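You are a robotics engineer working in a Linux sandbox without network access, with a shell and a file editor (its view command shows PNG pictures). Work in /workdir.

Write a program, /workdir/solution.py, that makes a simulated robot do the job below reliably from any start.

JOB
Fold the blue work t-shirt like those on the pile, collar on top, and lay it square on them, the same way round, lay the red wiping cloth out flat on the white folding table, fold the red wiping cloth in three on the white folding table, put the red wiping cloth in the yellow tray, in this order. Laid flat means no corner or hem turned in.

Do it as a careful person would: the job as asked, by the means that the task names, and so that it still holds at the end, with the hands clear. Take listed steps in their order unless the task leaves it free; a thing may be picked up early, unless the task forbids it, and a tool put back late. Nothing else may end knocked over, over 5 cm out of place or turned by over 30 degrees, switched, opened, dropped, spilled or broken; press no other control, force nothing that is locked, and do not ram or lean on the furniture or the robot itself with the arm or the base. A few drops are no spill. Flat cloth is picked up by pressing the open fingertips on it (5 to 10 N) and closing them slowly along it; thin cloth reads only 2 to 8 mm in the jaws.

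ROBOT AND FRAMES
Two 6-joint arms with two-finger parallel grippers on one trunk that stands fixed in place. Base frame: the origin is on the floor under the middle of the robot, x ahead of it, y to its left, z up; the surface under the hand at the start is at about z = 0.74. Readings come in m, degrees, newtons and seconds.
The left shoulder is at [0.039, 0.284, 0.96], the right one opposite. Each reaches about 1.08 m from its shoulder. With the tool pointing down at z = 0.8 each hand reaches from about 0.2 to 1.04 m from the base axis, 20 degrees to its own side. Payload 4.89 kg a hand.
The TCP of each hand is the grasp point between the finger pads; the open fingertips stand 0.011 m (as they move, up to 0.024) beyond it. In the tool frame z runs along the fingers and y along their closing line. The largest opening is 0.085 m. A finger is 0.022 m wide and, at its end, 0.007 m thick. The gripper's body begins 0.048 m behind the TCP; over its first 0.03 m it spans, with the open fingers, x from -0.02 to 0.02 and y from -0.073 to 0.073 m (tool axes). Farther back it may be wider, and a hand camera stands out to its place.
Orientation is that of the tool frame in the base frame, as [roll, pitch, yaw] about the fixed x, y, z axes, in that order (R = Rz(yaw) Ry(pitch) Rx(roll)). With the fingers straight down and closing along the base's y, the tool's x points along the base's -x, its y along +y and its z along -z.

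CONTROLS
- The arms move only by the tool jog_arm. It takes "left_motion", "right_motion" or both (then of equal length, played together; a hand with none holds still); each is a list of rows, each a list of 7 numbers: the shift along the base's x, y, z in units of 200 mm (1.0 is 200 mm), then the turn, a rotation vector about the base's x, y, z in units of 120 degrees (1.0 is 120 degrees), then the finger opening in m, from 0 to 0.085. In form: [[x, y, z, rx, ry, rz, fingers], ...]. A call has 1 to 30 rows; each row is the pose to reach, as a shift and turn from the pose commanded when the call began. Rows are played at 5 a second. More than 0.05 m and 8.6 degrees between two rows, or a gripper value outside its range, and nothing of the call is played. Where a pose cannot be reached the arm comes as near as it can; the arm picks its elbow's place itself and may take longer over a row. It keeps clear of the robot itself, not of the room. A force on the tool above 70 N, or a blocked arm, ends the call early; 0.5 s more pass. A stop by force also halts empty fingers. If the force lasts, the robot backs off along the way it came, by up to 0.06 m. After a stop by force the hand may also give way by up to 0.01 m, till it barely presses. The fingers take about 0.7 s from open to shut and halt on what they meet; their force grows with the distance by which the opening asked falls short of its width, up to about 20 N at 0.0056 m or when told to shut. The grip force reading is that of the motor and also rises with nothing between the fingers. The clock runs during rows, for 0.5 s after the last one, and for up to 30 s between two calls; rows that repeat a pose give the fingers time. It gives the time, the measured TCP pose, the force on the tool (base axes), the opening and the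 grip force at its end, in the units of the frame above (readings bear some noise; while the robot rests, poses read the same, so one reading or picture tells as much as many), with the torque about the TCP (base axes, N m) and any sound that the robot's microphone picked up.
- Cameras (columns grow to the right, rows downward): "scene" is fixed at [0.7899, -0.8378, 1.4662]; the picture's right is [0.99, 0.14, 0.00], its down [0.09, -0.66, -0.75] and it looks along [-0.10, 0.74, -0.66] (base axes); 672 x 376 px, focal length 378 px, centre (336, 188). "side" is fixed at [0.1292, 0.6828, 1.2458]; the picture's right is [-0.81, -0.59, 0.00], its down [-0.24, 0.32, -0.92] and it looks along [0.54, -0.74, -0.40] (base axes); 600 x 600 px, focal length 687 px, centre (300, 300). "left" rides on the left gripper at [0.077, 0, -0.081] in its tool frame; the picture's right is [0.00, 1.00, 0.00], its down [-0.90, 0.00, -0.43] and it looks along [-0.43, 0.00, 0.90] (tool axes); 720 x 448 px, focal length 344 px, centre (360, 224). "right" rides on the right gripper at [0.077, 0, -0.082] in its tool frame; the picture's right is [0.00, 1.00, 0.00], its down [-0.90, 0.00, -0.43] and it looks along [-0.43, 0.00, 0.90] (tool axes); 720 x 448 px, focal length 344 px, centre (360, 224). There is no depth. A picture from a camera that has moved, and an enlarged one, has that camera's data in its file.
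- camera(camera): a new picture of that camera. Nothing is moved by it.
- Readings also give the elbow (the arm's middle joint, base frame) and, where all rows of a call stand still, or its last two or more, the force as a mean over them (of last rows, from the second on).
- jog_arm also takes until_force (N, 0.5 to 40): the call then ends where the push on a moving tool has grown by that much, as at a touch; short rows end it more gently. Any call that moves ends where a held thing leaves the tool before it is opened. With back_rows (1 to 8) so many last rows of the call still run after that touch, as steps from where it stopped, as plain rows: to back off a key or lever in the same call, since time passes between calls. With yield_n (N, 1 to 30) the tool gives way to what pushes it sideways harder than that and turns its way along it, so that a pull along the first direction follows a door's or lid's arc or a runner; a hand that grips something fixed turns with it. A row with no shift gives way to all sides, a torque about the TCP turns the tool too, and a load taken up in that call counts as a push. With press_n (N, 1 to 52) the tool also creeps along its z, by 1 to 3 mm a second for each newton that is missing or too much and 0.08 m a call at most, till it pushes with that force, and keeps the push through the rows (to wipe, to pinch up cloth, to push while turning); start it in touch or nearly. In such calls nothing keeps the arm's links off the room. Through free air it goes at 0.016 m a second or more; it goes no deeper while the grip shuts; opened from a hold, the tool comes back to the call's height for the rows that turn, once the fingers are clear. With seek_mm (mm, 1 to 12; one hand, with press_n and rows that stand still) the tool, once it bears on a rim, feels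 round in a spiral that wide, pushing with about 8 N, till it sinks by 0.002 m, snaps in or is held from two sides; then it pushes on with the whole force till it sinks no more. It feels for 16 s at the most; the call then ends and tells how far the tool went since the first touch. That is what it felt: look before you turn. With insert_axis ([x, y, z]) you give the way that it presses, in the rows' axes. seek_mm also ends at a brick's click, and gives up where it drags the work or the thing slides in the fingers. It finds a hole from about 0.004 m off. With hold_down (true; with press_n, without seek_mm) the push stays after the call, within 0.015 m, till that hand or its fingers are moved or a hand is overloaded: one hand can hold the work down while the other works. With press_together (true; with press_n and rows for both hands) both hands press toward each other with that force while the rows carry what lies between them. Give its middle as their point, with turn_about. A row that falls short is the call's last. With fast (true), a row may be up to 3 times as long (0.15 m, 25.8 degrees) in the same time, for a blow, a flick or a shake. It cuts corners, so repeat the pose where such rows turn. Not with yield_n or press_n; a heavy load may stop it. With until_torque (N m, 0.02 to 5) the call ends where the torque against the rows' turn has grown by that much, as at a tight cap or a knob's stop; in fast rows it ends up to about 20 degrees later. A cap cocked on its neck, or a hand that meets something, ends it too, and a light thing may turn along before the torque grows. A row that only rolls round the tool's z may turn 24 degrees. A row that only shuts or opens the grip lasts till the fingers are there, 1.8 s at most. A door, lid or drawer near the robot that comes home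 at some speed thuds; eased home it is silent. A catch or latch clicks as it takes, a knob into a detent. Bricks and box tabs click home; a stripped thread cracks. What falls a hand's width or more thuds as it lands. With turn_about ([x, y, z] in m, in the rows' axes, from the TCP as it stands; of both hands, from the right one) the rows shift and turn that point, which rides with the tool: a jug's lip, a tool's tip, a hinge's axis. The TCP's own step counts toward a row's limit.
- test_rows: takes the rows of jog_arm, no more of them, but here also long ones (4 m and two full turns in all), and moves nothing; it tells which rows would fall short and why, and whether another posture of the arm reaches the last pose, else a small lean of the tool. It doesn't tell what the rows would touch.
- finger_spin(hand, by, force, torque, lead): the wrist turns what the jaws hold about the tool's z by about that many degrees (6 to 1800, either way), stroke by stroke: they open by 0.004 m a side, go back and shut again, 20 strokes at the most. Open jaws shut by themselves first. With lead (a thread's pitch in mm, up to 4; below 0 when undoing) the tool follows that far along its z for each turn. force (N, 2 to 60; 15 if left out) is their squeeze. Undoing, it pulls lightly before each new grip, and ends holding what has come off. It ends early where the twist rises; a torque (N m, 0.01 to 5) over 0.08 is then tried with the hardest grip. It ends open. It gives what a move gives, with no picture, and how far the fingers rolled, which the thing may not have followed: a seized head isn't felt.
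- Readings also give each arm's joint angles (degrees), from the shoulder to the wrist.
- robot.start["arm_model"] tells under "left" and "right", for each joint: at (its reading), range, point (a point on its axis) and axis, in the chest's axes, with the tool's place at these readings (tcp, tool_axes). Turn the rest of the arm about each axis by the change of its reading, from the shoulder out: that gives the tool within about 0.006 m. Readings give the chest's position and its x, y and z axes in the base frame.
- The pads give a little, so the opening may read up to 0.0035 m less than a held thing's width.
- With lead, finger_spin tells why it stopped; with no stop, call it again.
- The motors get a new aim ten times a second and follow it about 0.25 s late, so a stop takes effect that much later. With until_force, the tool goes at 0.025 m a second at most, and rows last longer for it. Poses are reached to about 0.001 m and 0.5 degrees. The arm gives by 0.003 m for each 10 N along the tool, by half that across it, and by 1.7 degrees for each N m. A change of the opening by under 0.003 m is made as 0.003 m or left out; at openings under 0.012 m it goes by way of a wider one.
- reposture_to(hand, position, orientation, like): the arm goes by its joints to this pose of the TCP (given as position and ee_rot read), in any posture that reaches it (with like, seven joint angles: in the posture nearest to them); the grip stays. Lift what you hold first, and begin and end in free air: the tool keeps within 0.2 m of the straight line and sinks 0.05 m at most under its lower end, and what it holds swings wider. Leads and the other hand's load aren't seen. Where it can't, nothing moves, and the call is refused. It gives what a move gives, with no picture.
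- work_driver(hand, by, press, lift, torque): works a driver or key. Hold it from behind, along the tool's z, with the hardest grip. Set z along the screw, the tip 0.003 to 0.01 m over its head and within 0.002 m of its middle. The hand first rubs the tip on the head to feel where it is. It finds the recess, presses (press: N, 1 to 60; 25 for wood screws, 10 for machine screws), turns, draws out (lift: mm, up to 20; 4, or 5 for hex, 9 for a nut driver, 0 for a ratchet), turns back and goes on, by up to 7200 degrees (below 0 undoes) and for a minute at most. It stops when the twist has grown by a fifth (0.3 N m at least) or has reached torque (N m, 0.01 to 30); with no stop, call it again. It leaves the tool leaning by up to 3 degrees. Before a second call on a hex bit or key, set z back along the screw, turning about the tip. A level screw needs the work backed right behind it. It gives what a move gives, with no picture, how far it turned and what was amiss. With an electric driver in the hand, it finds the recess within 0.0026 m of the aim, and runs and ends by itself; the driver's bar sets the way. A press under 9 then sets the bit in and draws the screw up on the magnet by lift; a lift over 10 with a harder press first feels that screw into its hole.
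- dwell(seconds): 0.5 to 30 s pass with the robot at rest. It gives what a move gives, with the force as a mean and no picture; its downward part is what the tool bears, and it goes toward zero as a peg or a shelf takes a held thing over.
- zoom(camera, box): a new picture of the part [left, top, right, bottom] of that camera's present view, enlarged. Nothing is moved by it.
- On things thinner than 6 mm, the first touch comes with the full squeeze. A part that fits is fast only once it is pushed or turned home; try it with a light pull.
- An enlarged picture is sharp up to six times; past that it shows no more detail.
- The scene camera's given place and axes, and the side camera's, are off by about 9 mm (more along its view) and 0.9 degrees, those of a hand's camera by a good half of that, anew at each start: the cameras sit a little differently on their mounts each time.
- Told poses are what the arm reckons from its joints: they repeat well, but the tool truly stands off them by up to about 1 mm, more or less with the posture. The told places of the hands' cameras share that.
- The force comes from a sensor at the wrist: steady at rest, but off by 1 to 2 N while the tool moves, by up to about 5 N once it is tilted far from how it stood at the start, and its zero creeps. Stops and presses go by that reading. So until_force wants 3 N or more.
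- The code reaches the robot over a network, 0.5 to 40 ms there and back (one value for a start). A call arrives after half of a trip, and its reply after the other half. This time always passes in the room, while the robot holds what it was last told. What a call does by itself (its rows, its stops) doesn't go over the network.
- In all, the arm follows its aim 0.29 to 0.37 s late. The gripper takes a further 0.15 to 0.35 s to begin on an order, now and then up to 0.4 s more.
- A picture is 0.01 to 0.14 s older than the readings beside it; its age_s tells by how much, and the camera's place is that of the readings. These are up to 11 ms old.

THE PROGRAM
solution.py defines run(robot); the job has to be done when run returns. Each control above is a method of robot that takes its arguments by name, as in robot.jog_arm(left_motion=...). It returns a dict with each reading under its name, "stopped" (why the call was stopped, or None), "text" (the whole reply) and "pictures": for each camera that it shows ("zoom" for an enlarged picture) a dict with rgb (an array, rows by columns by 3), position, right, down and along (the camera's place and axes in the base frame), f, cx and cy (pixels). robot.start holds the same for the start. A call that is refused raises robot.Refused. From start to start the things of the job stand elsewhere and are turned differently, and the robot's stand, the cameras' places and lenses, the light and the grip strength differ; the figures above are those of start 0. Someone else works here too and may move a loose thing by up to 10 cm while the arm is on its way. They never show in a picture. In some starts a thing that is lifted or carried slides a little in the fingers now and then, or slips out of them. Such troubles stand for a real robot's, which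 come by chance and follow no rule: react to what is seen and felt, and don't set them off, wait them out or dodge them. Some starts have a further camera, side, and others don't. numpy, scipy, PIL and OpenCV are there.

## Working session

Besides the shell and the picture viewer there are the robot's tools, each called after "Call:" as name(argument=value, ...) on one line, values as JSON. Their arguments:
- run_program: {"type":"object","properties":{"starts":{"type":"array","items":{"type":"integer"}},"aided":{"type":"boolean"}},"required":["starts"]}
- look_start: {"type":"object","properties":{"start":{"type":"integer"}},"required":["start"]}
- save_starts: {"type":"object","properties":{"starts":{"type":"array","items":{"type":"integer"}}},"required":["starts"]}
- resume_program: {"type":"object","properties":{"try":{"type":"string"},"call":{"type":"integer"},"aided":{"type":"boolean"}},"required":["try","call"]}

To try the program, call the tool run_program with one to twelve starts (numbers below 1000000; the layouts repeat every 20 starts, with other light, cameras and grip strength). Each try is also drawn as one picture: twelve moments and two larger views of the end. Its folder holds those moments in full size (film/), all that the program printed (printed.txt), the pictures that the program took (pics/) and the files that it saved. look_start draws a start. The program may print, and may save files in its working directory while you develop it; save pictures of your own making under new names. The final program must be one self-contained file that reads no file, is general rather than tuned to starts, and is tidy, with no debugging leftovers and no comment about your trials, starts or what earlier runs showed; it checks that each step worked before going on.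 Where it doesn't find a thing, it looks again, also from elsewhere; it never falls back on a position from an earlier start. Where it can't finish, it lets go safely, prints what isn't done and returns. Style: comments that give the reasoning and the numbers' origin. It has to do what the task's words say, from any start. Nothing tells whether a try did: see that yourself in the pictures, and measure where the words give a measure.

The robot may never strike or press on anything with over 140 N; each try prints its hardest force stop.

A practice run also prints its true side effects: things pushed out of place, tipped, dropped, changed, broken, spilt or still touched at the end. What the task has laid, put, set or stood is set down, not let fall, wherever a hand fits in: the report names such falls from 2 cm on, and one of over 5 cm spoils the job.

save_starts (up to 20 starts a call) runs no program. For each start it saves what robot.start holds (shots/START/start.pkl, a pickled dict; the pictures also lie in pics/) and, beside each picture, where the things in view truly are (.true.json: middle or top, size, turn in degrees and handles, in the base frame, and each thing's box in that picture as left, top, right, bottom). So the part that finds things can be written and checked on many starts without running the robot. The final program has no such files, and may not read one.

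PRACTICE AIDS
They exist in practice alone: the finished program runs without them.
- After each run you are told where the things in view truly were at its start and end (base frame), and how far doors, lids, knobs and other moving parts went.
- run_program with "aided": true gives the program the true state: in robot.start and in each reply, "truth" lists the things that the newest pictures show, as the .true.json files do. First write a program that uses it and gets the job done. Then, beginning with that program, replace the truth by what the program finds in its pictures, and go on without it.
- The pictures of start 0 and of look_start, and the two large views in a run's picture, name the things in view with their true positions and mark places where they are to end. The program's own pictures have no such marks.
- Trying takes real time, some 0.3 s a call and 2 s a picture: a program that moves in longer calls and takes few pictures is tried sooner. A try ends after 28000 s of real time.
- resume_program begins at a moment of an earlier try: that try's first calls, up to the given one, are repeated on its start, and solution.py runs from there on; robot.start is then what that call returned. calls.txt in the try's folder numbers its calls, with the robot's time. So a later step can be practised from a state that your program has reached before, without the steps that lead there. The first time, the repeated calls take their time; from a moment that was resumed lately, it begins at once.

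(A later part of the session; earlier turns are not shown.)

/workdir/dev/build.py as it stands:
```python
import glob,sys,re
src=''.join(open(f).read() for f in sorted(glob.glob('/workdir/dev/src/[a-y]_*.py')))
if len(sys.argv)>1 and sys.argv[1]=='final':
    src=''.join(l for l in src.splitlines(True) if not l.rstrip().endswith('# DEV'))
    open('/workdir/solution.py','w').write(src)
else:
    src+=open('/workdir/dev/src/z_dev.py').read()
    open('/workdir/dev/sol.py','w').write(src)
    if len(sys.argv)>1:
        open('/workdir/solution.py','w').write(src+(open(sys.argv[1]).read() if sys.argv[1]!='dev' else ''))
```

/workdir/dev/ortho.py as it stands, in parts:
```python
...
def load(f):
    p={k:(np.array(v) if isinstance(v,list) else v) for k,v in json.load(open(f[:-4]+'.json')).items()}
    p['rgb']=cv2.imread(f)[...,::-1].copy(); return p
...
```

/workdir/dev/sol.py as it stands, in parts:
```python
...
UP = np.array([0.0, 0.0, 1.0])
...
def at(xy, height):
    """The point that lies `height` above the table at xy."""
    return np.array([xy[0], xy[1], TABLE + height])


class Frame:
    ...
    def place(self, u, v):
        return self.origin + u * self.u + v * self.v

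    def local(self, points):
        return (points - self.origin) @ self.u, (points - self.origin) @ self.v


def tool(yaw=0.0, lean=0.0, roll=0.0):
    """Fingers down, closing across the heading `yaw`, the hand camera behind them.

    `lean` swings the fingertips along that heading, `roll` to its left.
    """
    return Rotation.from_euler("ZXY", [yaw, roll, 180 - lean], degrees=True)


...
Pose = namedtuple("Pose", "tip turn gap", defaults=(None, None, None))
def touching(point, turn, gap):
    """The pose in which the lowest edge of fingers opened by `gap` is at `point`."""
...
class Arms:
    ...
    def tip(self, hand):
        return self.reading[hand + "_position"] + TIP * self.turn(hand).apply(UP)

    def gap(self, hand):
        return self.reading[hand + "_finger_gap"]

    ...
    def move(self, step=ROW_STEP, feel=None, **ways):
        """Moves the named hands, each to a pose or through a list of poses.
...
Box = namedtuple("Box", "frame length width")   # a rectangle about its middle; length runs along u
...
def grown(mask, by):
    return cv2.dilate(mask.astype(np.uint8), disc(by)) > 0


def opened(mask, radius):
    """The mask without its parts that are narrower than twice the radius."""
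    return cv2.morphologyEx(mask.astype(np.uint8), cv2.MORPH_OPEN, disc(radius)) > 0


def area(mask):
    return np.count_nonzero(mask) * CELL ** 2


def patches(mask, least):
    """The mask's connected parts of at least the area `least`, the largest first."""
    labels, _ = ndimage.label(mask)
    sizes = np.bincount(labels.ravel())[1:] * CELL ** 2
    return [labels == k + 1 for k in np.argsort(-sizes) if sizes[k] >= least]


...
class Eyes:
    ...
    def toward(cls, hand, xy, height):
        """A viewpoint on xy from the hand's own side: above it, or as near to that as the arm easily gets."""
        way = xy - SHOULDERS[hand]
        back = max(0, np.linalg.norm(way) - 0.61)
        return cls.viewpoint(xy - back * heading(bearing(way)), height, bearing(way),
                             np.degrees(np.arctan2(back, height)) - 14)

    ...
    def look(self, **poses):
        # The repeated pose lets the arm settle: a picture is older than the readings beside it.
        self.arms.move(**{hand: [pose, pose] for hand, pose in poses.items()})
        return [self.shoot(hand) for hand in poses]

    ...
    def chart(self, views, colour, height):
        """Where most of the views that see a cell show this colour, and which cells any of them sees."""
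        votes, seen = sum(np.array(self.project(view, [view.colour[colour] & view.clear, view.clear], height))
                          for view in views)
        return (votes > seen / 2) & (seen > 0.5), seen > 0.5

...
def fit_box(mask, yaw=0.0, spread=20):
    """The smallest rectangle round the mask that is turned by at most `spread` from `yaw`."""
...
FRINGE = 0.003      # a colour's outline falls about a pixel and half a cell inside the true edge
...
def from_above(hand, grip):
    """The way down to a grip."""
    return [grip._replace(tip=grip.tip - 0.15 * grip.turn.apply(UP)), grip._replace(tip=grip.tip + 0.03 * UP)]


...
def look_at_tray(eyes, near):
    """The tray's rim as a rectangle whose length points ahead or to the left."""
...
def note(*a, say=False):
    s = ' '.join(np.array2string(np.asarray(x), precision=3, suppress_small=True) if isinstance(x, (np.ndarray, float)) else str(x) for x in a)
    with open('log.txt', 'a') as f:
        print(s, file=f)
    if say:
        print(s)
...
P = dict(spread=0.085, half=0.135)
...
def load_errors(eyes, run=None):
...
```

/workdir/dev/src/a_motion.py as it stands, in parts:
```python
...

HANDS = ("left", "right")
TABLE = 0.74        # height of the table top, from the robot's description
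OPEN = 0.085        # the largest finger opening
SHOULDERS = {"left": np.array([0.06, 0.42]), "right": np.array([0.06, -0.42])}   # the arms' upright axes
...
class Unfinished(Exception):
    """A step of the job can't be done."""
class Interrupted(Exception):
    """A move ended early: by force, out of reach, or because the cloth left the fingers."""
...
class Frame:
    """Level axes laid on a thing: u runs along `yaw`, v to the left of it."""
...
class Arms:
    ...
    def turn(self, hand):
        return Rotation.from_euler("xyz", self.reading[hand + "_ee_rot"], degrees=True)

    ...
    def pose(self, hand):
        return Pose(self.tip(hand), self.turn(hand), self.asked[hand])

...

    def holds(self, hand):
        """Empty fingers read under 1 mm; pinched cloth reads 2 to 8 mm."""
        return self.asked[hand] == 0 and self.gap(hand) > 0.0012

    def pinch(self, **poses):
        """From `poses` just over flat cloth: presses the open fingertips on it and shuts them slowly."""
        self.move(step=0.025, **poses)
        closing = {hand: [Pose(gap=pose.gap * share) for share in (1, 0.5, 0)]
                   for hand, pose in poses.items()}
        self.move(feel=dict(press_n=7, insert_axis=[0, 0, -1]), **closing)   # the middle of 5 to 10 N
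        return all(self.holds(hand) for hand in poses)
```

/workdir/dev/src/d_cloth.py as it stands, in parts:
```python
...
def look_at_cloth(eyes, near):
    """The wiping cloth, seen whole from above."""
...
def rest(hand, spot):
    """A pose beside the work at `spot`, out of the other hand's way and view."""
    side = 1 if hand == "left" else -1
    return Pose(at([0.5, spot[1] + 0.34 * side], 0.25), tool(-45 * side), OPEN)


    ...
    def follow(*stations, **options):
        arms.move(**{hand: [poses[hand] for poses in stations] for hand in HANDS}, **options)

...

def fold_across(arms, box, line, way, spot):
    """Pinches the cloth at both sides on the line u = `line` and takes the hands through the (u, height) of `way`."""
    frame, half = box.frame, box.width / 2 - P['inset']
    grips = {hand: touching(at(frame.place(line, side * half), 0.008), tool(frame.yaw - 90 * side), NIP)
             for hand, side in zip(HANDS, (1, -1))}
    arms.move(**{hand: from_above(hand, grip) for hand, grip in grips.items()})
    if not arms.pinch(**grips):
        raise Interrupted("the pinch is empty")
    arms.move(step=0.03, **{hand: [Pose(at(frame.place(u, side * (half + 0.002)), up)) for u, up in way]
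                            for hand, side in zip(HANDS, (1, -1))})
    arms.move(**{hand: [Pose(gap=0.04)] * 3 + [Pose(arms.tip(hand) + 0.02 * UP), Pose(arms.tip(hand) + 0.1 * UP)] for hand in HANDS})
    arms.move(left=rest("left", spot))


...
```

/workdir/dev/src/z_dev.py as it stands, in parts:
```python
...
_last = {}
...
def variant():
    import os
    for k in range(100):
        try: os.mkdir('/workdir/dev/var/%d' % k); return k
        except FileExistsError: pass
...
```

```bash
cd /workdir; python3 - <<'E'
import json,glob
f=sorted(glob.glob('shots/14/pics/*scene*.true.json'))[0]
for t in json.load(open(f)): print(t)
E
cat runs/021_start14/calls.txt | sed -n 25,45p | cut -c1-150; ls runs | tail -5; cat dev/mont.py dev/packs.py; cat dev/lib.py
```

```text
time_s
things
25 72.8 s jog_arm
26 75.4 s jog_arm
27 75.4 s camera
28 78.5 s jog_arm
29 79.6 s jog_arm
30 80.8 s jog_arm
31 82.5 s jog_arm
32 83.8 s jog_arm
33 86.3 s jog_arm
34 89.0 s jog_arm
35 89.1 s camera
36 92.4 s jog_arm
37 93.5 s jog_arm
38 104.4 s jog_arm
39 106.9 s jog_arm
40 109.5 s jog_arm
41 111.6 s jog_arm
42 114.1 s jog_arm
43 114.1 s camera
44 117.1 s jog_arm
45 118.2 s jog_arm
036_start14
037_start14
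038_start14
039_start14
040_start14
import sys,cv2,numpy as np,glob,os
def mont(files,out,cols=3,w=640,gain=True):
    ims=[]
    for f in files:
        im=cv2.imread(f); 
        if gain:
            im=(255*(im/255.)**0.75).astype(np.uint8)
        im=cv2.resize(im,(w,int(im.shape[0]*w/im.shape[1])),interpolation=cv2.INTER_AREA)
        lab=os.path.basename(f)[:-4]
        if len(set(os.path.dirname(x) for x in files))>1: lab=f.split('/')[1][:14]+' '+lab
        cv2.putText(im,lab,(4,16),0,0.5,(0,255,255),1); ims.append(im)
    rows=[]
    for i in range(0,len(ims),cols):
        r=ims[i:i+cols]; h=max(x.shape[0] for x in r)
        r=[np.pad(x,((0,h-x.shape[0]),(0,0),(0,0))) for x in r]
        while len(r)<cols and len(ims)>cols: r.append(r[0]*0)
        rows.append(np.hstack(r))
    cv2.imwrite(out,np.vstack(rows))
if __name__=='__main__':
    mont(sys.argv[3:],'/workdir/dev/m.png',int(sys.argv[1]),int(sys.argv[2]))
import sys,glob,re; sys.path.insert(0,'/workdir/dev')
from oview import *
ims=[];b2=[]
for d in sys.argv[1:]:
    L=open(d+'/log.txt').read()
    m=re.findall(r'before \[ *([-\d.]+) +([-\d.]+) *\] ([-\d.]+)',L)
    if not m: continue
    b=list(map(float,m[-1])); fs=sorted(glob.glob(d+'/pics/*left.png'))
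    best=None
    for f in fs:
        p=load(f)
        if np.hypot(*(p['position'][:2]-b[:2]))<0.006: best=f
    ims.append(crop(best,b[0]+0.003,b[1],0.79,0.22,0.0009,(0.366,0.286,b[2]),0.19))
sheet(ims,min(len(ims),5))
import numpy as np, time, json
from scipy.spatial.transform import Rotation as Rot
HANDS=('left','right')
DOWN=Rot.from_euler('xyz',[180,0,180],degrees=True)
def tool(yaw=0.,lean=0.,roll=0.):
    """yaw: heading of the hand camera; lean>0: fingers point along that heading; roll>0: fingers point to its left"""
    return Rot.from_euler('z',yaw,degrees=True)*Rot.from_euler('x',roll,degrees=True)*Rot.from_euler('y',-lean,degrees=True)*DOWN
def span(hand,p,R):
    """distance shoulder -> first wrist joint; the arm is straight at 0.817"""
    s=1 if hand=='left' else -1
    z=R.apply([0,0,1]); w=np.asarray(p)-0.242*z-np.array([0.06,0.42*s,0.96])
    r=np.hypot(w[0],w[1])
    if r<0.135: return 0.
    az=np.arctan2(w[1],w[0])+s*np.arcsin(0.134/r)
    u=np.array([np.cos(az),np.sin(az),0]); n=np.array([-u[1],u[0],0])
    a=np.cross(z,n); a/=np.linalg.norm(a)
    w1=w-0.1*a
    return np.hypot(w1@u,w1[2])*np.sign(w1@u)
def tip(g):
    return np.interp(g,[0,0.02,0.05,0.07,0.085],[0.0245,0.0238,0.0205,0.016,0.011])
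class Bot:
    def __init__(s,robot):
        s.robot=robot; s.r=robot.start; s.t0=time.time()
        s.g={h:(0.0 if robot.start[h+'_gripper_force']>10 else min(0.085,robot.start[h+'_finger_gap'])) for h in HANDS}
        s.truth={}; s.note(robot.start); s.log=open('log.txt','w')
    def note(s,r):
        for t in r.get('truth',[]) or []:
            s.truth[t['name']+(('_top' if t['centre'][2]>0.76 else '_low') if 'folded' in t['name'] else '')]=t
    def pile(s): return [(t['centre'],t['yaw']) for k,t in s.truth.items() if 'folded' in k]
    def p(s,h): return np.array(s.r[h+'_position'])
    def R(s,h): return Rot.from_euler('xyz',s.r[h+'_ee_rot'],degrees=True)
    def cam(s,c):
        r=s.robot.camera(camera=c); s.note(r); return r['pictures'][c]
    def move(s,left=None,right=None,step=0.048,rows=None,**kw):
        """each hand: list of waypoints (p,R,g), None keeps; same count for both"""
        ways={h:(w if isinstance(w,list) else [w]) for h,w in (('left',left),('right',right)) if w is not None}
        cur={h:(s.p(h),s.R(h),s.g[h]) for h in ways}; path={h:[] for h in ways}
        for i in range(len(next(iter(ways.values())))):
            nxt={h:tuple(c if v is None else v for v,c in zip(tuple(ways[h][i])+(None,)*3,cur[h])) for h in ways}
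            n=1
            for h in ways:
                n=max(n,int(np.ceil(np.linalg.norm(np.asarray(nxt[h][0])-cur[h][0])/step)),int(np.ceil(np.degrees((nxt[h][1]*cur[h][1].inv()).magnitude())/8.3)))
            n=max(n,rows or 1)
            for h in ways:
                (p0,R0,g0),(p1,R1,g1)=cur[h],nxt[h]; rv=(R1*R0.inv()).as_rotvec()
                path[h]+=[(p0+(np.asarray(p1)-p0)*k/n,Rot.from_rotvec(rv*k/n)*R0,g0+(g1-g0)*k/n) for k in range(1,n+1)]
                cur[h]=(np.asarray(p1,float),R1,g1)
        N=len(path[h]); ref={h:(s.p(h),s.R(h)) for h in ways}
        for a in range(0,N,30):
            args={h+'_motion':[[*map(float,(p-ref[h][0])/0.2),*map(float,(R*ref[h][1].inv()).as_rotvec(degrees=True)/120),float(np.clip(g,0,0.085))] for p,R,g in path[h][a:a+30]] for h in ways}
            t=time.time(); s.r=s.robot.jog_arm(**args,**kw); r=s.r
            for h in ways:
                p,R,g=path[h][min(a+30,N)-1]; ref[h]=(p,R); s.g[h]=g
            print('%5.1f real %4.0f rows %2d'%(r['clock'],time.time()-t,len(args[h+'_motion'])),*['%s %s err %.3f F %s gap %.4f'%(h[0],r[h+'_position'],np.linalg.norm(s.p(h)-ref[h][0]),r[h+'_wrist_force'],r[h+'_finger_gap']) for h in ways],kw or '',r['text'].split('chest axes')[1].split('\n',1)[1:],file=s.log,flush=True)
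            if r['stopped']: break
        return s.r
def tcp_for(q,R,g,gap=0.0):
    """TCP at which the fingertips' lowest edge is `gap` above the point q"""
    z=R.apply([0,0,1]); x=R.apply([1,0,0])
    p=np.asarray(q,float)-tip(g)*z
    p[2]+=0.011*abs(x[2])+gap
    return p
def pinch(b,force=7,rows=6,**spots):
    """spots: hand=(point on the cloth, R, opening)"""
    b.move(**{h:[(tcp_for(q,R,g,0.05),R,g),(tcp_for(q,R,g,0.004),R,g)] for h,(q,R,g) in spots.items()})
    return b.move(**{h:[(None,None,g)]*2+[(None,None,g*(1-k/rows)) for k in range(1,rows+1)] for h,(q,R,g) in spots.items()},press_n=force,insert_axis=[0,0,-1])
def links(hand,p,R):
    s=1 if hand=='left' else -1
    B=np.array([0.06,0.42*s,0.96]); p=np.asarray(p,float)
    z=R.apply([0,0,1]); w=p-0.242*z-B
    r=np.hypot(w[0],w[1])
    if r<0.135: return None
    az=np.arctan2(w[1],w[0])+s*np.arcsin(0.134/r)
    u=np.array([np.cos(az),np.sin(az),0]); n=np.array([-u[1],u[0],0]); ins=-s*n
    a=np.cross(z,n); a/=np.linalg.norm(a)
    w1=w-0.1*a; X,H=w1@u,w1[2]; d=np.hypot(X,H)
    if d>0.8165 or d<0.12: return None
    al=np.arctan2(H,X)+np.arccos((0.425**2+d*d-0.392**2)/(2*0.425*d))
    e=B+0.425*(np.cos(al)*u+np.sin(al)*np.array([0,0,1.])); W1=B+w1; W2=B+w
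    cam=p+R.apply([0.085,0,-0.09])
    return dict(base=(B-[0,0,0.16],B,0.07),sh=(B,B+0.15*ins,0.06),up=(B+0.138*ins,e+0.138*ins,0.055),el=(e+0.15*ins,e,0.06),fore=(e+0.007*ins,W1-0.127*ins,0.045),
      w1=(W1-0.135*ins,W1,0.042),w2=(W1,W2+0.01*a,0.042),w3=(W2-0.01*z,p-0.07*z,0.042),fing=(p-0.07*z,p,0.03),cam=(cam,cam+1e-4,0.025))
def segd(a,b,c,d):
    t=np.linspace(0,1,25)[:,None]; P=a+(b-a)*t; v=d-c
    k=np.clip((P-c)@v/(v@v),0,1)[:,None]
    return np.linalg.norm(P-c-k*v,axis=1).min()
def clear(pl,Rl,pr,Rr):
    A=links('left',pl,Rl); B=links('right',pr,Rr)
    if A is None or B is None: return (-1,'reach',A is None,B is None)
    return min((round(float(segd(a[0],a[1],b[0],b[1])-a[2]-b[2]),3),i,j) for i,a in A.items() for j,b in B.items())

def at(q,R,g=None):
    """waypoint with the shut fingertips at q"""
    return (np.asarray(q,float)-0.0245*R.apply([0,0,1]),R,g)
def tipof(b,h): return b.p(h)+0.0245*b.R(h).apply([0,0,1])
def side_path(F,N,s,lf,ln):
    V=np.array; out=[]
    #      far: in, up, roll      near: in, up, roll
    for fi,fu,fr,ni,nu,nr in [(0.02,0.04,-10,0.015,0.03,20),(0.08,0.10,-25,0.06,0.07,45),(0.21,0.23,-30,0.14,0.15,45),(0.08,0.10,-30,0.07,0.075,45 if s<0 else 25),(0.02,0.02,-10 if s<0 else -25,0.02,0.02,25 if s<0 else 0)]:
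        f=F+V([0,-s*fi,fu]); n=N+V([0,-s*ni,nu])
        D=np.linalg.norm(F-N)+0.004; dx=np.sqrt(D*D-(f[1]-n[1])**2-(f[2]-n[2])**2)-(F[0]-N[0])
        f[0]+=dx/2; n[0]-=dx/2
        out.append((at(f,tool(0,lf,fr)),at(n,tool(0,ln,nr))))
    return out
def pinch(b,mode='axis',force=7,rows=4,**spots):
    if mode=='pos':
        b.move(**{h:[(tcp_for(q,R,g,0.003),R,g)] for h,(q,R,g) in spots.items()},step=0.025)
        return b.move(**{h:[(tcp_for(q,R,g*f,-0.0035),R,g*f) for f in (1,1,0.8,0.6,0.4,0.2,0,0,0)] for h,(q,R,g) in spots.items()})
    b.move(**{h:[(tcp_for(q,R,g,0.002),R,g)] for h,(q,R,g) in spots.items()},step=0.025)
    kw=dict(insert_axis=[0,0,-1]) if mode=='axis' else {}
    return b.move(**{h:[(None,None,g)]*2+[(None,None,g*(1-k/rows)) for k in range(1,rows+1)] for h,(q,R,g) in spots.items()},press_n=force,**kw)
def release(b,hands,g=0.035,away=(0,0,0.08)):
    b.move(**{h:[(None,None,g)]*1+[(b.p(h)+[0,0,0.005],None,g),(b.p(h)+np.array(away),None,g)] for h in hands})
def variant():
    import os
    for k in range(100):
        try: os.mkdir('/workdir/dev/var/%d'%k); print('variant',k); return k
        except FileExistsError: pass
```

View /workdir/start0/pics/000_scene.png

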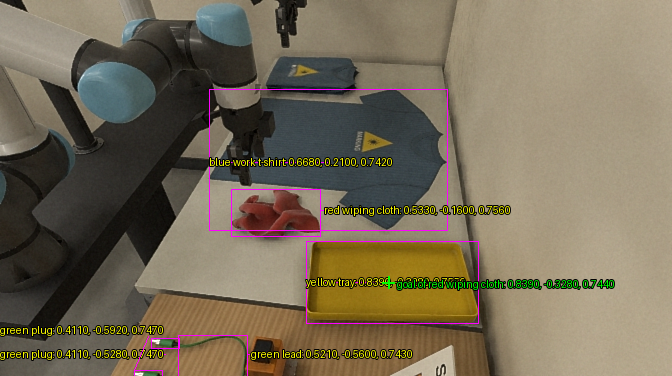

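```bash
cd /workdir; cat > dev/e6.py <<'E'
def shift_tray(arms, tray, goal):
    rim = tray.frame.place(0, tray.width / 2 - 0.002)
    grip = touching(at(rim, 0.012), tool(tray.frame.yaw), 0.03)
    arms.move(right=from_above("right", grip))
    arms.move(step=0.02, right=[grip, Pose(gap=0), Pose()])
    note('gap', arms.gap('right'), say=True)
    arms.robot.zoom(camera='scene', box=[250, 150, 520, 340])
    arms.move(step=0.02, right=[Pose(arms.tip("right") + np.r_[goal - tray.frame.origin, 0.0]), Pose()])
    arms.move(right=[Pose(gap=0.03), Pose(), Pose(arms.tip("right") + 0.1 * UP)])
@guarded
def run(arms, eyes):
    load_errors(eyes)
    tray = look_at_tray(eyes, np.array([0.86, -0.4]))
    home = tray.frame.origin
    shift_tray(arms, tray, np.array([0.70, -0.30]))
    tray = look_at_tray(eyes, np.array([0.7, -0.3]))
    shift_tray(arms, tray, home)
    tray = look_at_tray(eyes, home)
E
python3 dev/build.py dev/e6.py; python3 - <<'E'
import json,glob
f=sorted(glob.glob('/workdir/shots/14/pics/*scene*.true.json'))[0]
for t in json.load(open(f))['things']:
    if 'tray' in t['name'] or 'cloth' in t['name'] or 'bench' in t['name'] or 'table' in t['name']: print(t)
E
```

```text
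{'name': 'red wiping cloth', 'centre': [0.583, -0.209, 0.756], 'corners': [[0.476, -0.246, 0.741], [0.56, -0.288, 0.747], [0.714, -0.249, 0.741], [0.579, -0.102, 0.741]], 'top_z': 0.793, 'own_corners': [[0.522, -0.156, 0.741], [0.476, -0.246, 0.741], [0.714, -0.249, 0.741], [0.579, -0.102, 0.741]], 'lies_open': 0.34, 'box': [242, 177, 322, 219]}
{'name': 'white folding table', 'top': [0.705, 0.163, 0.74], 'size': [1.225, 0.74], 'yaw': 90.0}
{'name': 'wiper tray', 'top': [0.883, -0.418, 0.744], 'size': [0.184, 0.344], 'yaw': 87.0}
{'name': 'yellow tray', 'centre': [0.883, -0.418, 0.755], 'size': [0.19, 0.35, 0.03], 'yaw': 87.0, 'tilt': 0, 'foot_top_z': [0.74, 0.77], 'box': [288, 230, 455, 340]}
```

Call:
resume_program(try="021_start14", call=35, aided=true)

```text
start 14: the program ran to its end; ended at 121 s after 18 calls; force stops 0; side effects: none; picture: runs/041_start14/film.png
truly, at the start (base frame, m): blue work t-shirt middle [0.718, 0.16, 0.742], its own corners (two of the hem, then the upper outer ends) [[0.351, 0.409, 0.742], [0.351, -0.089, 0.742], [0.901, -0.202, 0.741], [0.9, 0.522, 0.741]], the middle of its top edge [1.031, 0.16, 0.742], 100% lying open; red wiping cloth middle [0.583, -0.209, 0.756], its own corners [[0.522, -0.156, 0.741], [0.476, -0.246, 0.741], [0.714, -0.249, 0.741], [0.579, -0.102, 0.741]], 34% lying open; white folding table top [0.705, 0.163, 0.74], turned 90.0 degrees; wiper tray top [0.883, -0.418, 0.744], turned 87.0 degrees; yellow tray middle [0.883, -0.418, 0.755], turned 87.0 degrees; green lead middle [0.571, -0.61, 0.743]; green plug middle [0.461, -0.578, 0.747], turned 90.0 degrees; folded blue t-shirt middle [0.555, 0.613, 0.769], turned -89.0 degrees
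truly, at the end (base frame, m): blue work t-shirt middle [0.825, 0.559, 0.786], its own corners (two of the hem, then the upper outer ends) [[0.789, 0.525, 0.742], [0.86, 0.623, 0.742], [0.852, 0.587, 0.745], [0.769, 0.679, 0.743]], the middle of its top edge [0.884, 0.542, 0.745], 13% lying open; red wiping cloth middle [0.612, -0.001, 0.741], its own corners [[0.465, 0.131, 0.741], [0.467, -0.13, 0.741], [0.757, -0.129, 0.742], [0.759, 0.131, 0.741]], 99% lying open; white folding table top [0.705, 0.163, 0.74], turned 90.0 degrees; wiper tray top [0.883, -0.422, 0.744], turned 86.0 degrees; folded blue t-shirt middle [0.555, 0.613, 0.769], turned -89.0 degrees; folded blue t-shirt middle [0.56, 0.619, 0.75], turned -92.0 degrees
tray [ 0.885 -0.42 ] -3.75 0.355 0.192
gap 0.003
tray [ 0.699 -0.3  ] -3.75 0.349 0.189
gap 0.003
tray [ 0.883 -0.424] -4.25 0.356 0.192
```

```bash
cd /workdir; cp -r dev/src dev/src_bak1; python3 - <<'E'
s=open('dev/src/d_cloth.py').read()
i=s.index('def fold_across')
s=s[:i].rstrip()+'\n'
open('dev/src/d_cloth.py','w').write(s)
open('dev/src/e_tray.py','w').write('''

def abreast(frame, u, half, up, tilt=0.0, lean=0.0):
    """Both hands on the cross line at u, `half` to either side of the axis, closing along u.

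    With `tilt` they lean toward +u, the fingertips trailing; with `lean` they lean apart.
    """
    swing = Rotation.from_rotvec(tilt * np.r_[frame.v, 0], degrees=True)
    return {hand: Pose(at(frame.place(u, side * half), up), swing * tool(frame.yaw - 90, side * lean))
            for hand, side in SIDES.items()}


def nip(arms, poses, gap):
    grips = {hand: touching(pose.tip, pose.turn, gap) for hand, pose in poses.items()}
    arms.move(**{hand: from_above(hand, grip) for hand, grip in grips.items()})
    if not arms.pinch(**grips):
        raise Interrupted("the pinch is empty")


def slip_out(arms):
    """Opens both hands a little and draws them out of the cloth along their fingers."""
    out = {hand: arms.tip(hand) - 0.04 * arms.turn(hand).apply(UP) for hand in HANDS}
    arms.move(**{hand: [Pose(gap=0.035)] * 3 + [Pose(out[hand]), Pose(out[hand] + 0.08 * UP)] for hand in HANDS})


def fold_in_three(arms, cloth):
    """Folds the flat cloth like a Z: its far third is carried over the middle one onto the near one."""
    box = cloth.box
    frame, half = box.frame, box.width / 2 - 0.042
    third = (box.length + 2 * FRINGE) / 3
    nip(arms, abreast(frame, box.length / 2 - (box.length + box.width) / 6 - 0.001, half, 0.005), 0.05)
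    crease, reach = -third / 2 + 0.008, third - 0.024
    arms.follow(*[abreast(frame, crease - over * reach, half + 0.001, up, tilt)
                  for over, up, tilt in ((-0.7, 0.5 * reach, 0), (0, 0.85 * reach, -12), (0.7, 0.6 * reach, -23), (1, 0.018, -35))],
                step=0.02)
    slip_out(arms)


def look_at_tray(eyes, near):
    """The tray's rim as a rectangle whose length points ahead or to the left."""
    for _ in range(4):
        view, = eyes.look(right=eyes.toward("right", near, 0.54))
        mask, seen = eyes.chart([view], "yellow", 0.03)
        found = patches(opened(ndimage.binary_fill_holes(mask), 0.015), 0.01)
        box = fit_box(found[0], 45, 90)
        if seen[grown(found[0], 0.005)].all():
            if box.length < box.width:
                box = Box(Frame(box.frame.origin, (box.frame.yaw + 135) % 180 - 45), box.width, box.length)
            note('tray', box.frame.origin, box.frame.yaw, box.length, box.width, say=True)  # DEV
            return box
        near = box.frame.origin
    raise Unfinished("the tray can't be seen")


def slide_tray(arms, tray, goal):
    """Takes the tray by the middle of a long wall and slides it to `goal`."""
    grip = touching(at(tray.frame.place(0, tray.width / 2 - 0.002), 0.014), tool(tray.frame.yaw), 0.026)
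    arms.move(right=from_above("right", grip))
    arms.move(step=0.02, right=[grip, Pose(gap=0), Pose()])
    if not arms.holds("right"):
        raise Interrupted("the tray's wall isn't between the fingers")
    arms.move(step=0.025, right=[Pose(arms.tip("right") + np.r_[goal - tray.frame.origin, 0]), Pose()])
    arms.move(right=[Pose(gap=0.026), Pose(), Pose(arms.tip("right") + 0.1 * UP)])


def dock_for(tray, strip):
    """Where both hands reach into the tray: beside the strip if it lies along x, else beyond it."""
    def extent(box):
        return abs(box.frame.u) * box.length / 2 + abs(box.frame.v) * box.width / 2
    clear = extent(tray) + extent(strip) + 0.03
    if tray.frame.yaw < 45:
        return np.array([min(tray.frame.origin[0], P['dx']), max(tray.frame.origin[1], strip.frame.origin[1] - clear[1])])
    return np.array([strip.frame.origin[0] + clear[0], -0.1])


def lay_in_tray(arms, strip, tray):
    """Lifts the strip by its far edge, where the fingers get all three layers, and lays it in the tray."""
    frame, half = strip.frame, strip.width / 2 - P['inset']
    depth = strip.length + 2 * FRINGE
    edge = depth / 2 + 0.004 - 0.025
    nip(arms, abreast(frame, edge, half, 0.008, 3), 0.05)
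    goal = Frame(tray.frame.place(0, -0.005), tray.frame.yaw + (90 if tray.frame.yaw < 45 else -90))
    lean = 8 if tray.frame.yaw < 45 else 0
    half += 0.001
    arms.follow(abreast(frame, edge - 0.02, half, 0.04), abreast(frame, -0.03, half, depth + 0.04), step=0.025)
    between = [Frame(frame.origin + k * (goal.origin - frame.origin), frame.yaw + k * (goal.yaw - frame.yaw)) for k in (0.25, 0.5, 0.75, 1)]
    arms.follow(*[abreast(place, -depth / 2 + 0.012, half, depth + 0.05, 10, lean) for place in between], step=0.03)
    arms.robot.zoom(camera='scene', box=[180, 110, 440, 300])  # DEV
    arms.follow(*[abreast(goal, u, half, up, tilt, lean) for u, up, tilt in
                  ((-depth / 2 + 0.015, depth - 0.011, 15), (-depth / 2 + 0.04, depth - 0.036, 18), (depth / 2 - 0.025, 0.024, P['tilt']))], step=0.02)
    arms.robot.zoom(camera='scene', box=[180, 110, 440, 300])  # DEV
    slip_out(arms)
''')
s=open('dev/src/a_motion.py').read()
s=s.replace('HANDS = ("left", "right")\n','HANDS = ("left", "right")\nSIDES = {"left": 1, "right": -1}\n')
s=s.replace('''    def holds(self, hand):''','''    def follow(self, *stations, **options):
        """Moves both hands through stations, each of which gives a pose for either hand."""
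        self.move(**{hand: [poses[hand] for poses in stations] for hand in HANDS}, **options)

    def holds(self, hand):''')
open('dev/src/a_motion.py','w').write(s)
E
cat > dev/e6.py <<'E'
@guarded
def run(arms, eyes):
    load_errors(eyes)
    P.update(dx=0.68, inset=0.04, tilt=22)
    spot = np.array([0.6, 0.0])
    cloth = look_at_cloth(eyes, spot)
    fold_in_three(arms, cloth)
    arms.move(left=rest("left", spot))
    strip = look_at_cloth(eyes, spot - [0.08, 0]).box
    tray = look_at_tray(eyes, np.array([0.86, -0.4]))
    home = tray.frame.origin
    dock = dock_for(tray, strip)
    slide_tray(arms, tray, dock)
    tray = look_at_tray(eyes, dock)
    lay_in_tray(arms, strip, tray)
    arms.move(left=rest("left", spot))
    tray = look_at_tray(eyes, dock)
    slide_tray(arms, tray, home)
    look_at_cloth(eyes, home)
E
python3 dev/build.py dev/e6.py
```

```text
(no output)
```

Call:
resume_program(try="021_start14", call=35, aided=true)

```text
start 14: the program ran to its end; ended at 177 s after 38 calls; force stops 0; side effects: none; picture: runs/042_start14/film.png
truly, at the start (base frame, m): blue work t-shirt middle [0.718, 0.16, 0.742], its own corners (two of the hem, then the upper outer ends) [[0.351, 0.409, 0.742], [0.351, -0.089, 0.742], [0.901, -0.202, 0.741], [0.9, 0.522, 0.741]], the middle of its top edge [1.031, 0.16, 0.742], 100% lying open; red wiping cloth middle [0.583, -0.209, 0.756], its own corners [[0.522, -0.156, 0.741], [0.476, -0.246, 0.741], [0.714, -0.249, 0.741], [0.579, -0.102, 0.741]], 34% lying open; white folding table top [0.705, 0.163, 0.74], turned 90.0 degrees; wiper tray top [0.883, -0.418, 0.744], turned 87.0 degrees; yellow tray middle [0.883, -0.418, 0.755], turned 87.0 degrees; green lead middle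 [0.571, -0.61, 0.743]; green plug middle [0.461, -0.578, 0.747], turned 90.0 degrees; folded blue t-shirt middle [0.555, 0.613, 0.769], turned -89.0 degrees
truly, at the end (base frame, m): blue work t-shirt middle [0.825, 0.559, 0.786], its own corners (two of the hem, then the upper outer ends) [[0.789, 0.525, 0.742], [0.86, 0.623, 0.742], [0.852, 0.587, 0.745], [0.769, 0.679, 0.743]], the middle of its top edge [0.884, 0.542, 0.745], 13% lying open; red wiping cloth middle [0.906, -0.431, 0.756], its own corners [[0.82, -0.412, 0.745], [0.988, -0.491, 0.771], [1.009, -0.373, 0.752], [0.752, -0.384, 0.745]], 35% lying open; white folding table top [0.705, 0.163, 0.74], turned 90.0 degrees; wiper tray top [0.883, -0.422, 0.744], turned 86.0 degrees; folded blue t-shirt middle [0.555, 0.613, 0.769], turned -89.0 degrees; folded blue t-shirt middle [0.56, 0.619, 0.75], turned -92.0 degrees
cloth [ 0.613 -0.003] area 0.0766 box -0.5 0.296 0.266 fill 0.974 shade 0.93867296 corners 0.6 0.8 0.8 1.2
cloth [ 0.511 -0.001] area 0.0287 box -0.75 0.111 0.268 fill 0.961 shade 0.8141318 corners 0.7 0.9 1.0 1.4
tray [ 0.885 -0.42 ] -3.75 0.356 0.192
tray [ 0.678 -0.273] -4. 0.349 0.188
tray [ 0.678 -0.273] -4. 0.349 0.189
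cloth [ 0.897 -0.437] area 0.0260 box -2.75 0.28 0.128 fill 0.724 shade 0.7941619 corners
```

```bash
cd /workdir; ls runs/042_start14/pics; tail -22 runs/042_start14/log.txt | cut -c1-220; cd runs/042_start14/pics; python3 /workdir/dev/mont.py 3 520 $(ls *.png | tail -8 | grep -v scene)
```

```text
050_right.json
050_right.png
052_right.json
052_right.png
064_right.json
064_right.png
066_right.json
066_right.png
068_right.json
068_right.png
076_right.json
076_right.png
084_zoom.json
084_zoom.png
087_zoom.json
087_zoom.png
092_right.json
092_right.png
099_right.json
099_right.png
133.3 real   3 rows  9 r [ 0.707 -0.266  1.161] err 0.001 F [0.2, 0.1, 0.1] gap 0.0848   
   TRUTH yellow tr centre [0.678, -0.273, 0.755] yaw 86.0
tray [ 0.678 -0.273] -4. 0.349 0.188
137.4 real   4 rows 16 l [0.549 0.092 0.774] err 0.000 F [0.1, -0.6, 0.4] gap 0.0504 r [ 0.548 -0.096  0.775] err 0.001 F [0.3, -0.1, 0.3] gap 0.0501   
138.6 real   2 rows  2 l [0.55  0.093 0.744] err 0.001 F [0.3, -0.1, 1.0] gap 0.0504 r [ 0.547 -0.096  0.744] err 0.001 F [0.1, -0.5, 0.1] gap 0.0501   
146.3 real  45 rows  3 l [0.55  0.092 0.742] err 0.002 F [-0.4, -1.3, 7.2] gap 0.0023 r [ 0.547 -0.095  0.742] err 0.002 F [-1.0, 2.1, 6.9] gap 0.0036 {'press_n': 7, 'insert_axis': [0, 0, -1]}  
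148.6 real  11 rows  8 l [0.482 0.094 0.895] err 0.002 F [0.3, -1.9, 0.4] gap 0.0023 r [ 0.479 -0.096  0.894] err 0.004 F [0.3, 1.7, -0.6] gap 0.0036   
152.6 real  15 rows 16 l [ 0.58  -0.318  0.907] err 0.000 F [0.9, 0.0, 0.1] gap 0.0020 r [ 0.77  -0.332  0.907] err 0.001 F [-0.1, 0.3, 0.3] gap 0.0032   
155.4 real  12 rows 10 l [ 0.586 -0.238  0.764] err 0.000 F [0.5, -0.3, 0.2] gap 0.0020 r [ 0.775 -0.251  0.764] err 0.001 F [0.4, 0.6, 1.0] gap 0.0032   
158.0 real   7 rows  6 l [ 0.581 -0.223  0.881] err 0.000 F [0.4, -0.2, -0.1] gap 0.0352 r [ 0.781 -0.236  0.881] err 0.000 F [0.8, 0.8, 0.6] gap 0.0352   
161.3 real   3 rows 13 l [0.5   0.339 0.99 ] err 0.001 F [0.0, -0.1, 0.5] gap 0.0852   
163.6 real   3 rows  8 r [ 0.707 -0.266  1.161] err 0.001 F [0.4, 0.1, 0.3] gap 0.0852   
   TRUTH red wipin centre [0.701, -0.282, 0.756] own_corners [[0.614, -0.263, 0.745], [0.782, -0.341, 0.773], [0.804, -0.224, 0.754], [0.547, -0.234, 0.745]] corners [[0.569, -0.317, 0.755], [0.761, -0.361, 0.754], [0.80
tray [ 0.678 -0.273] -4. 0.349 0.189
166.5 real   4 rows 10 r [ 0.685 -0.181  0.782] err 0.000 F [0.4, -0.4, -0.1] gap 0.0256   
169.1 real   5 rows  4 r [ 0.685 -0.181  0.753] err 0.000 F [1.0, 0.0, 0.0] gap 0.0029   
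172.2 real  10 rows 12 r [ 0.891 -0.328  0.753] err 0.001 F [-0.6, 0.5, 0.0] gap 0.0029   
174.5 real   3 rows  5 r [ 0.891 -0.328  0.853] err 0.000 F [-0.2, -0.2, -0.2] gap 0.0260   
177.2 real   3 rows 10 r [ 0.761 -0.42   1.186] err 0.001 F [0.1, 0.2, -0.5] gap 0.0848   
   TRUTH red wipin centre [0.906, -0.431, 0.756] own_corners [[0.82, -0.412, 0.745], [0.988, -0.491, 0.771], [1.009, -0.373, 0.752], [0.752, -0.384, 0.745]] corners [[0.774, -0.466, 0.755], [0.988, -0.491, 0.771], [1.009
cloth [ 0.897 -0.437] area 0.0260 box -2.75 0.28 0.128 fill 0.724 shade 0.7941619 corners
errors {'left': [0.0047, 0.00105, -0.00373, 0.01523, 0.00262, 0.00296], 'right': [0.00061, -0.00787, -0.00629, 0.0078, 0.01566, -0.00238]}
```

View /workdir/dev/m.png

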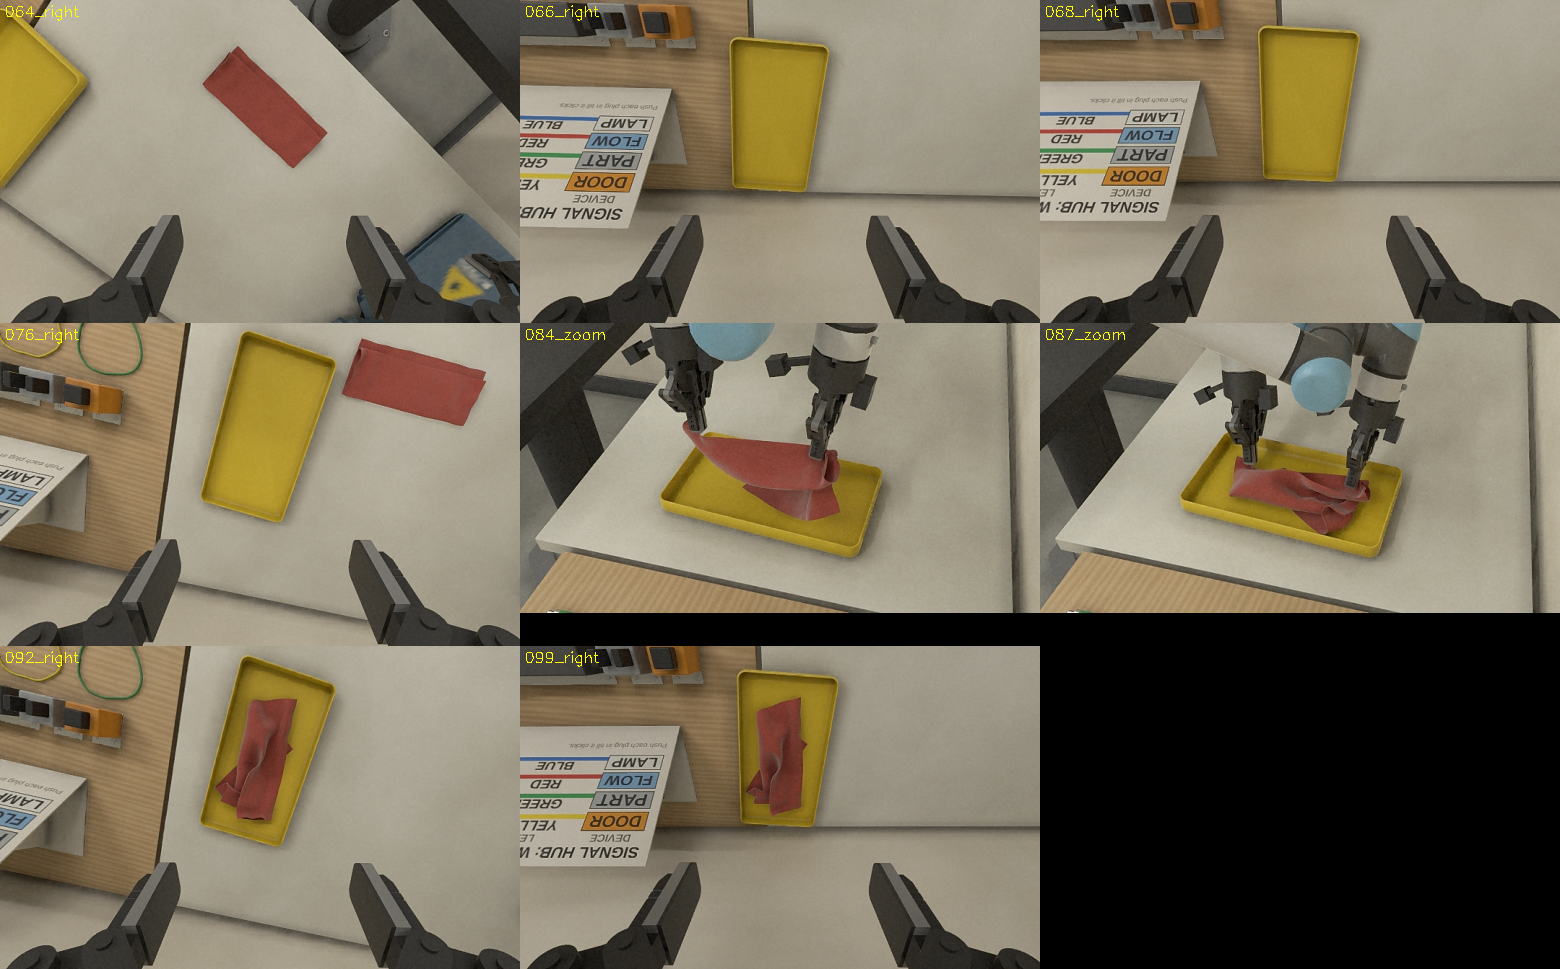

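```bash
cd /workdir; rm -rf dev/var/*; cat > dev/e7.py <<'E'
def fold_in_three(arms, cloth):
    box = cloth.box
    frame, half = box.frame, box.width / 2 - 0.042
    third = (box.length + 2 * FRINGE) / 3
    nip(arms, abreast(frame, box.length / 2 - (box.length + box.width) / 6 - 0.001 + P['dd'], half, 0.005), 0.05)
    crease, reach = -third / 2 + 0.008 - P['more'] / 2, third - 0.024 + P['more'] / 2
    arms.follow(*[abreast(frame, crease - over * reach, half + 0.001, up, tilt)
                  for over, up, tilt in ((-0.7, 0.5 * reach, 0), (0, 0.85 * reach, -12), (0.7, 0.6 * reach, -23), (1, 0.018, -35))],
                step=0.02)
    slip_out(arms)
def report(tag, strip):
    s = _last['red wiping cloth']; c = np.array(eval(s.split('own_corners ')[1].split(' corners')[0]))
    u = np.sort(strip.box.frame.local(c[:, :2])[0])
    print(tag, 'box %.3f x %.3f fill %.2f' % (strip.box.length, strip.box.width, area(strip.mask) / strip.box.length / strip.box.width), 'corners in from near/far edge', (u[:2] + strip.box.length / 2).round(3), (strip.box.length / 2 - u[2:]).round(3), s.split('top_z')[1])
@guarded
def run(arms, eyes):
    load_errors(eyes)
    P.update(dd=0, more=0, off=0.004, roll=3, gap=0.05, inset=0.04, tilt=22, quiet=True)
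    B = dict(dd=0.006, more=0.014)
    V = [dict(B), dict(B, off=-0.009, roll=1), dict(B, roll=6, gap=0.06), dict(roll=6, gap=0.06), dict(off=-0.005, gap=0.07, roll=0), dict(off=0.01, gap=0.065)][variant()]; P.update(V); print(V)
    spot = np.array([0.6, 0.0])
    cloth = look_at_cloth(eyes, spot)
    fold_in_three(arms, cloth)
    arms.move(left=rest("left", spot))
    strip = look_at_cloth(eyes, spot - [0.08, 0]); report('fold', strip); strip = strip.box
    frame, half = strip.frame, strip.width / 2 - P['inset']
    depth = strip.length + 2 * FRINGE
    edge = depth / 2 + P['off'] - P['gap'] / 2
    nip(arms, abreast(frame, edge, half, 0.008, P['roll']), P['gap'])
    print('gaps', arms.gap('left'), arms.gap('right'))
    half += 0.001
    arms.follow(abreast(frame, edge - 0.02, half, 0.04), abreast(frame, -0.03, half, depth + 0.04), step=0.025)
    goal = Frame(frame.origin + [0.1, 0], 0)
    arms.follow(abreast(goal, -depth / 2 + 0.012, half, depth + 0.05, 10), step=0.03)
    arms.robot.zoom(camera='scene', box=[230, 90, 370, 200])
    arms.follow(*[abreast(goal, u, half, up, tilt) for u, up, tilt in
                  ((-depth / 2 + 0.015, depth - 0.015, 15), (-depth / 2 + 0.04, depth - 0.04, 18), (depth / 2 - 0.025, 0.02, P['tilt']))], step=0.02)
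    slip_out(arms)
    arms.move(left=rest("left", spot))
    report('laid', look_at_cloth(eyes, spot))
E
sed -i 's/^    if say:$/    if say and not P.get("quiet"):/' dev/src/z_dev.py
python3 dev/build.py dev/e7.py
```

```text
(no output)
```

Call:
resume_program(try="021_start14", call=35, aided=true)

```text
start 14: the program ran to its end; ended at 144 s after 21 calls; force stops 0; side effects: none; picture: runs/043_start14/film.png
truly, at the start (base frame, m): blue work t-shirt middle [0.718, 0.16, 0.742], its own corners (two of the hem, then the upper outer ends) [[0.351, 0.409, 0.742], [0.351, -0.089, 0.742], [0.901, -0.202, 0.741], [0.9, 0.522, 0.741]], the middle of its top edge [1.031, 0.16, 0.742], 100% lying open; red wiping cloth middle [0.583, -0.209, 0.756], its own corners [[0.522, -0.156, 0.741], [0.476, -0.246, 0.741], [0.714, -0.249, 0.741], [0.579, -0.102, 0.741]], 34% lying open; white folding table top [0.705, 0.163, 0.74], turned 90.0 degrees; wiper tray top [0.883, -0.418, 0.744], turned 87.0 degrees; yellow tray middle [0.883, -0.418, 0.755], turned 87.0 degrees; green lead middle [0.571, -0.61, 0.743]; green plug middle [0.461, -0.578, 0.747], turned 90.0 degrees; folded blue t-shirt middle [0.555, 0.613, 0.769], turned -89.0 degrees
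truly, at the end (base frame, m): blue work t-shirt middle [0.825, 0.559, 0.786], its own corners (two of the hem, then the upper outer ends) [[0.789, 0.525, 0.742], [0.86, 0.623, 0.742], [0.852, 0.587, 0.745], [0.769, 0.679, 0.743]], the middle of its top edge [0.884, 0.542, 0.745], 13% lying open; red wiping cloth middle [0.616, -0.017, 0.751], its own corners [[0.545, 0.016, 0.741], [0.582, -0.13, 0.741], [0.659, -0.129, 0.76], [0.654, 0.127, 0.741]], 30% lying open; white folding table top [0.705, 0.163, 0.74], turned 90.0 degrees; wiper tray top [0.883, -0.418, 0.744], turned 87.0 degrees; folded blue t-shirt middle [0.555, 0.613, 0.769], turned -89.0 degrees; folded blue t-shirt middle [0.56, 0.619, 0.75], turned -92.0 degrees
{'dd': 0.006, 'more': 0.014}
fold box 0.108 x 0.269 fill 0.97 corners in from near/far edge [0.017 0.017] [0.019 0.017]  0.757 lies_open 0.38
gaps 0.002 0.0029
laid box 0.117 x 0.263 fill 0.77 corners in from near/far edge [-0.005  0.023] [0.016 0.007]  0.769 lies_open 0.3
```

Call:
resume_program(try="021_start14", call=35, aided=true)

```text
start 14: the program ran to its end; ended at 144 s after 21 calls; force stops 0; side effects: none; picture: runs/044_start14/film.png
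truly, at the start (base frame, m): blue work t-shirt middle [0.718, 0.16, 0.742], its own corners (two of the hem, then the upper outer ends) [[0.351, 0.409, 0.742], [0.351, -0.089, 0.742], [0.901, -0.202, 0.741], [0.9, 0.522, 0.741]], the middle of its top edge [1.031, 0.16, 0.742], 100% lying open; red wiping cloth middle [0.583, -0.209, 0.756], its own corners [[0.522, -0.156, 0.741], [0.476, -0.246, 0.741], [0.714, -0.249, 0.741], [0.579, -0.102, 0.741]], 34% lying open; white folding table top [0.705, 0.163, 0.74], turned 90.0 degrees; wiper tray top [0.883, -0.418, 0.744], turned 87.0 degrees; yellow tray middle [0.883, -0.418, 0.755], turned 87.0 degrees; green lead middle [0.571, -0.61, 0.743]; green plug middle [0.461, -0.578, 0.747], turned 90.0 degrees; folded blue t-shirt middle [0.555, 0.613, 0.769], turned -89.0 degrees
truly, at the end (base frame, m): blue work t-shirt middle [0.825, 0.559, 0.786], its own corners (two of the hem, then the upper outer ends) [[0.789, 0.525, 0.742], [0.86, 0.623, 0.742], [0.852, 0.587, 0.745], [0.769, 0.679, 0.743]], the middle of its top edge [0.884, 0.542, 0.745], 13% lying open; red wiping cloth middle [0.583, 0.007, 0.743], its own corners [[0.483, 0.141, 0.741], [0.475, -0.12, 0.743], [0.686, -0.119, 0.741], [0.685, 0.138, 0.742]], 70% lying open; white folding table top [0.705, 0.163, 0.74], turned 90.0 degrees; wiper tray top [0.883, -0.418, 0.744], turned 87.0 degrees; folded blue t-shirt middle [0.555, 0.613, 0.769], turned -89.0 degrees; folded blue t-shirt middle [0.56, 0.619, 0.75], turned -92.0 degrees
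{'dd': 0.006, 'more': 0.014, 'off': -0.009, 'roll': 1}
fold box 0.111 x 0.268 fill 0.97 corners in from near/far edge [0.018 0.02 ] [0.021 0.02 ]  0.757 lies_open 0.4
gaps 0.0023 0.006
laid box 0.208 x 0.270 fill 0.96 corners in from near/far edge [-0.002  0.006] [ 0.    -0.001]  0.757 lies_open 0.7
```

Call:
resume_program(try="021_start14", call=35, aided=true)

```text
start 14: the program ran to its end; ended at 145 s after 21 calls; force stops 0; side effects: none; picture: runs/045_start14/film.png
truly, at the start (base frame, m): blue work t-shirt middle [0.718, 0.16, 0.742], its own corners (two of the hem, then the upper outer ends) [[0.351, 0.409, 0.742], [0.351, -0.089, 0.742], [0.901, -0.202, 0.741], [0.9, 0.522, 0.741]], the middle of its top edge [1.031, 0.16, 0.742], 100% lying open; red wiping cloth middle [0.583, -0.209, 0.756], its own corners [[0.522, -0.156, 0.741], [0.476, -0.246, 0.741], [0.714, -0.249, 0.741], [0.579, -0.102, 0.741]], 34% lying open; white folding table top [0.705, 0.163, 0.74], turned 90.0 degrees; wiper tray top [0.883, -0.418, 0.744], turned 87.0 degrees; yellow tray middle [0.883, -0.418, 0.755], turned 87.0 degrees; green lead middle [0.571, -0.61, 0.743]; green plug middle [0.461, -0.578, 0.747], turned 90.0 degrees; folded blue t-shirt middle [0.555, 0.613, 0.769], turned -89.0 degrees
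truly, at the end (base frame, m): blue work t-shirt middle [0.825, 0.559, 0.786], its own corners (two of the hem, then the upper outer ends) [[0.789, 0.525, 0.742], [0.86, 0.623, 0.742], [0.852, 0.587, 0.745], [0.769, 0.679, 0.743]], the middle of its top edge [0.884, 0.542, 0.745], 13% lying open; red wiping cloth middle [0.621, -0.019, 0.752], its own corners [[0.56, 0.015, 0.741], [0.583, -0.125, 0.741], [0.659, -0.13, 0.76], [0.661, 0.125, 0.741]], 29% lying open; white folding table top [0.705, 0.163, 0.74], turned 90.0 degrees; wiper tray top [0.883, -0.418, 0.744], turned 87.0 degrees; folded blue t-shirt middle [0.555, 0.613, 0.769], turned -89.0 degrees; folded blue t-shirt middle [0.56, 0.619, 0.75], turned -92.0 degrees
{'dd': 0.006, 'more': 0.014, 'roll': 6, 'gap': 0.06}
fold box 0.111 x 0.269 fill 0.97 corners in from near/far edge [0.018 0.022] [0.019 0.018]  0.757 lies_open 0.4
gaps 0.0023 0.006
laid box 0.106 x 0.263 fill 0.81 corners in from near/far edge [-0.005  0.018] [0.012 0.01 ]  0.774 lies_open 0.29
```

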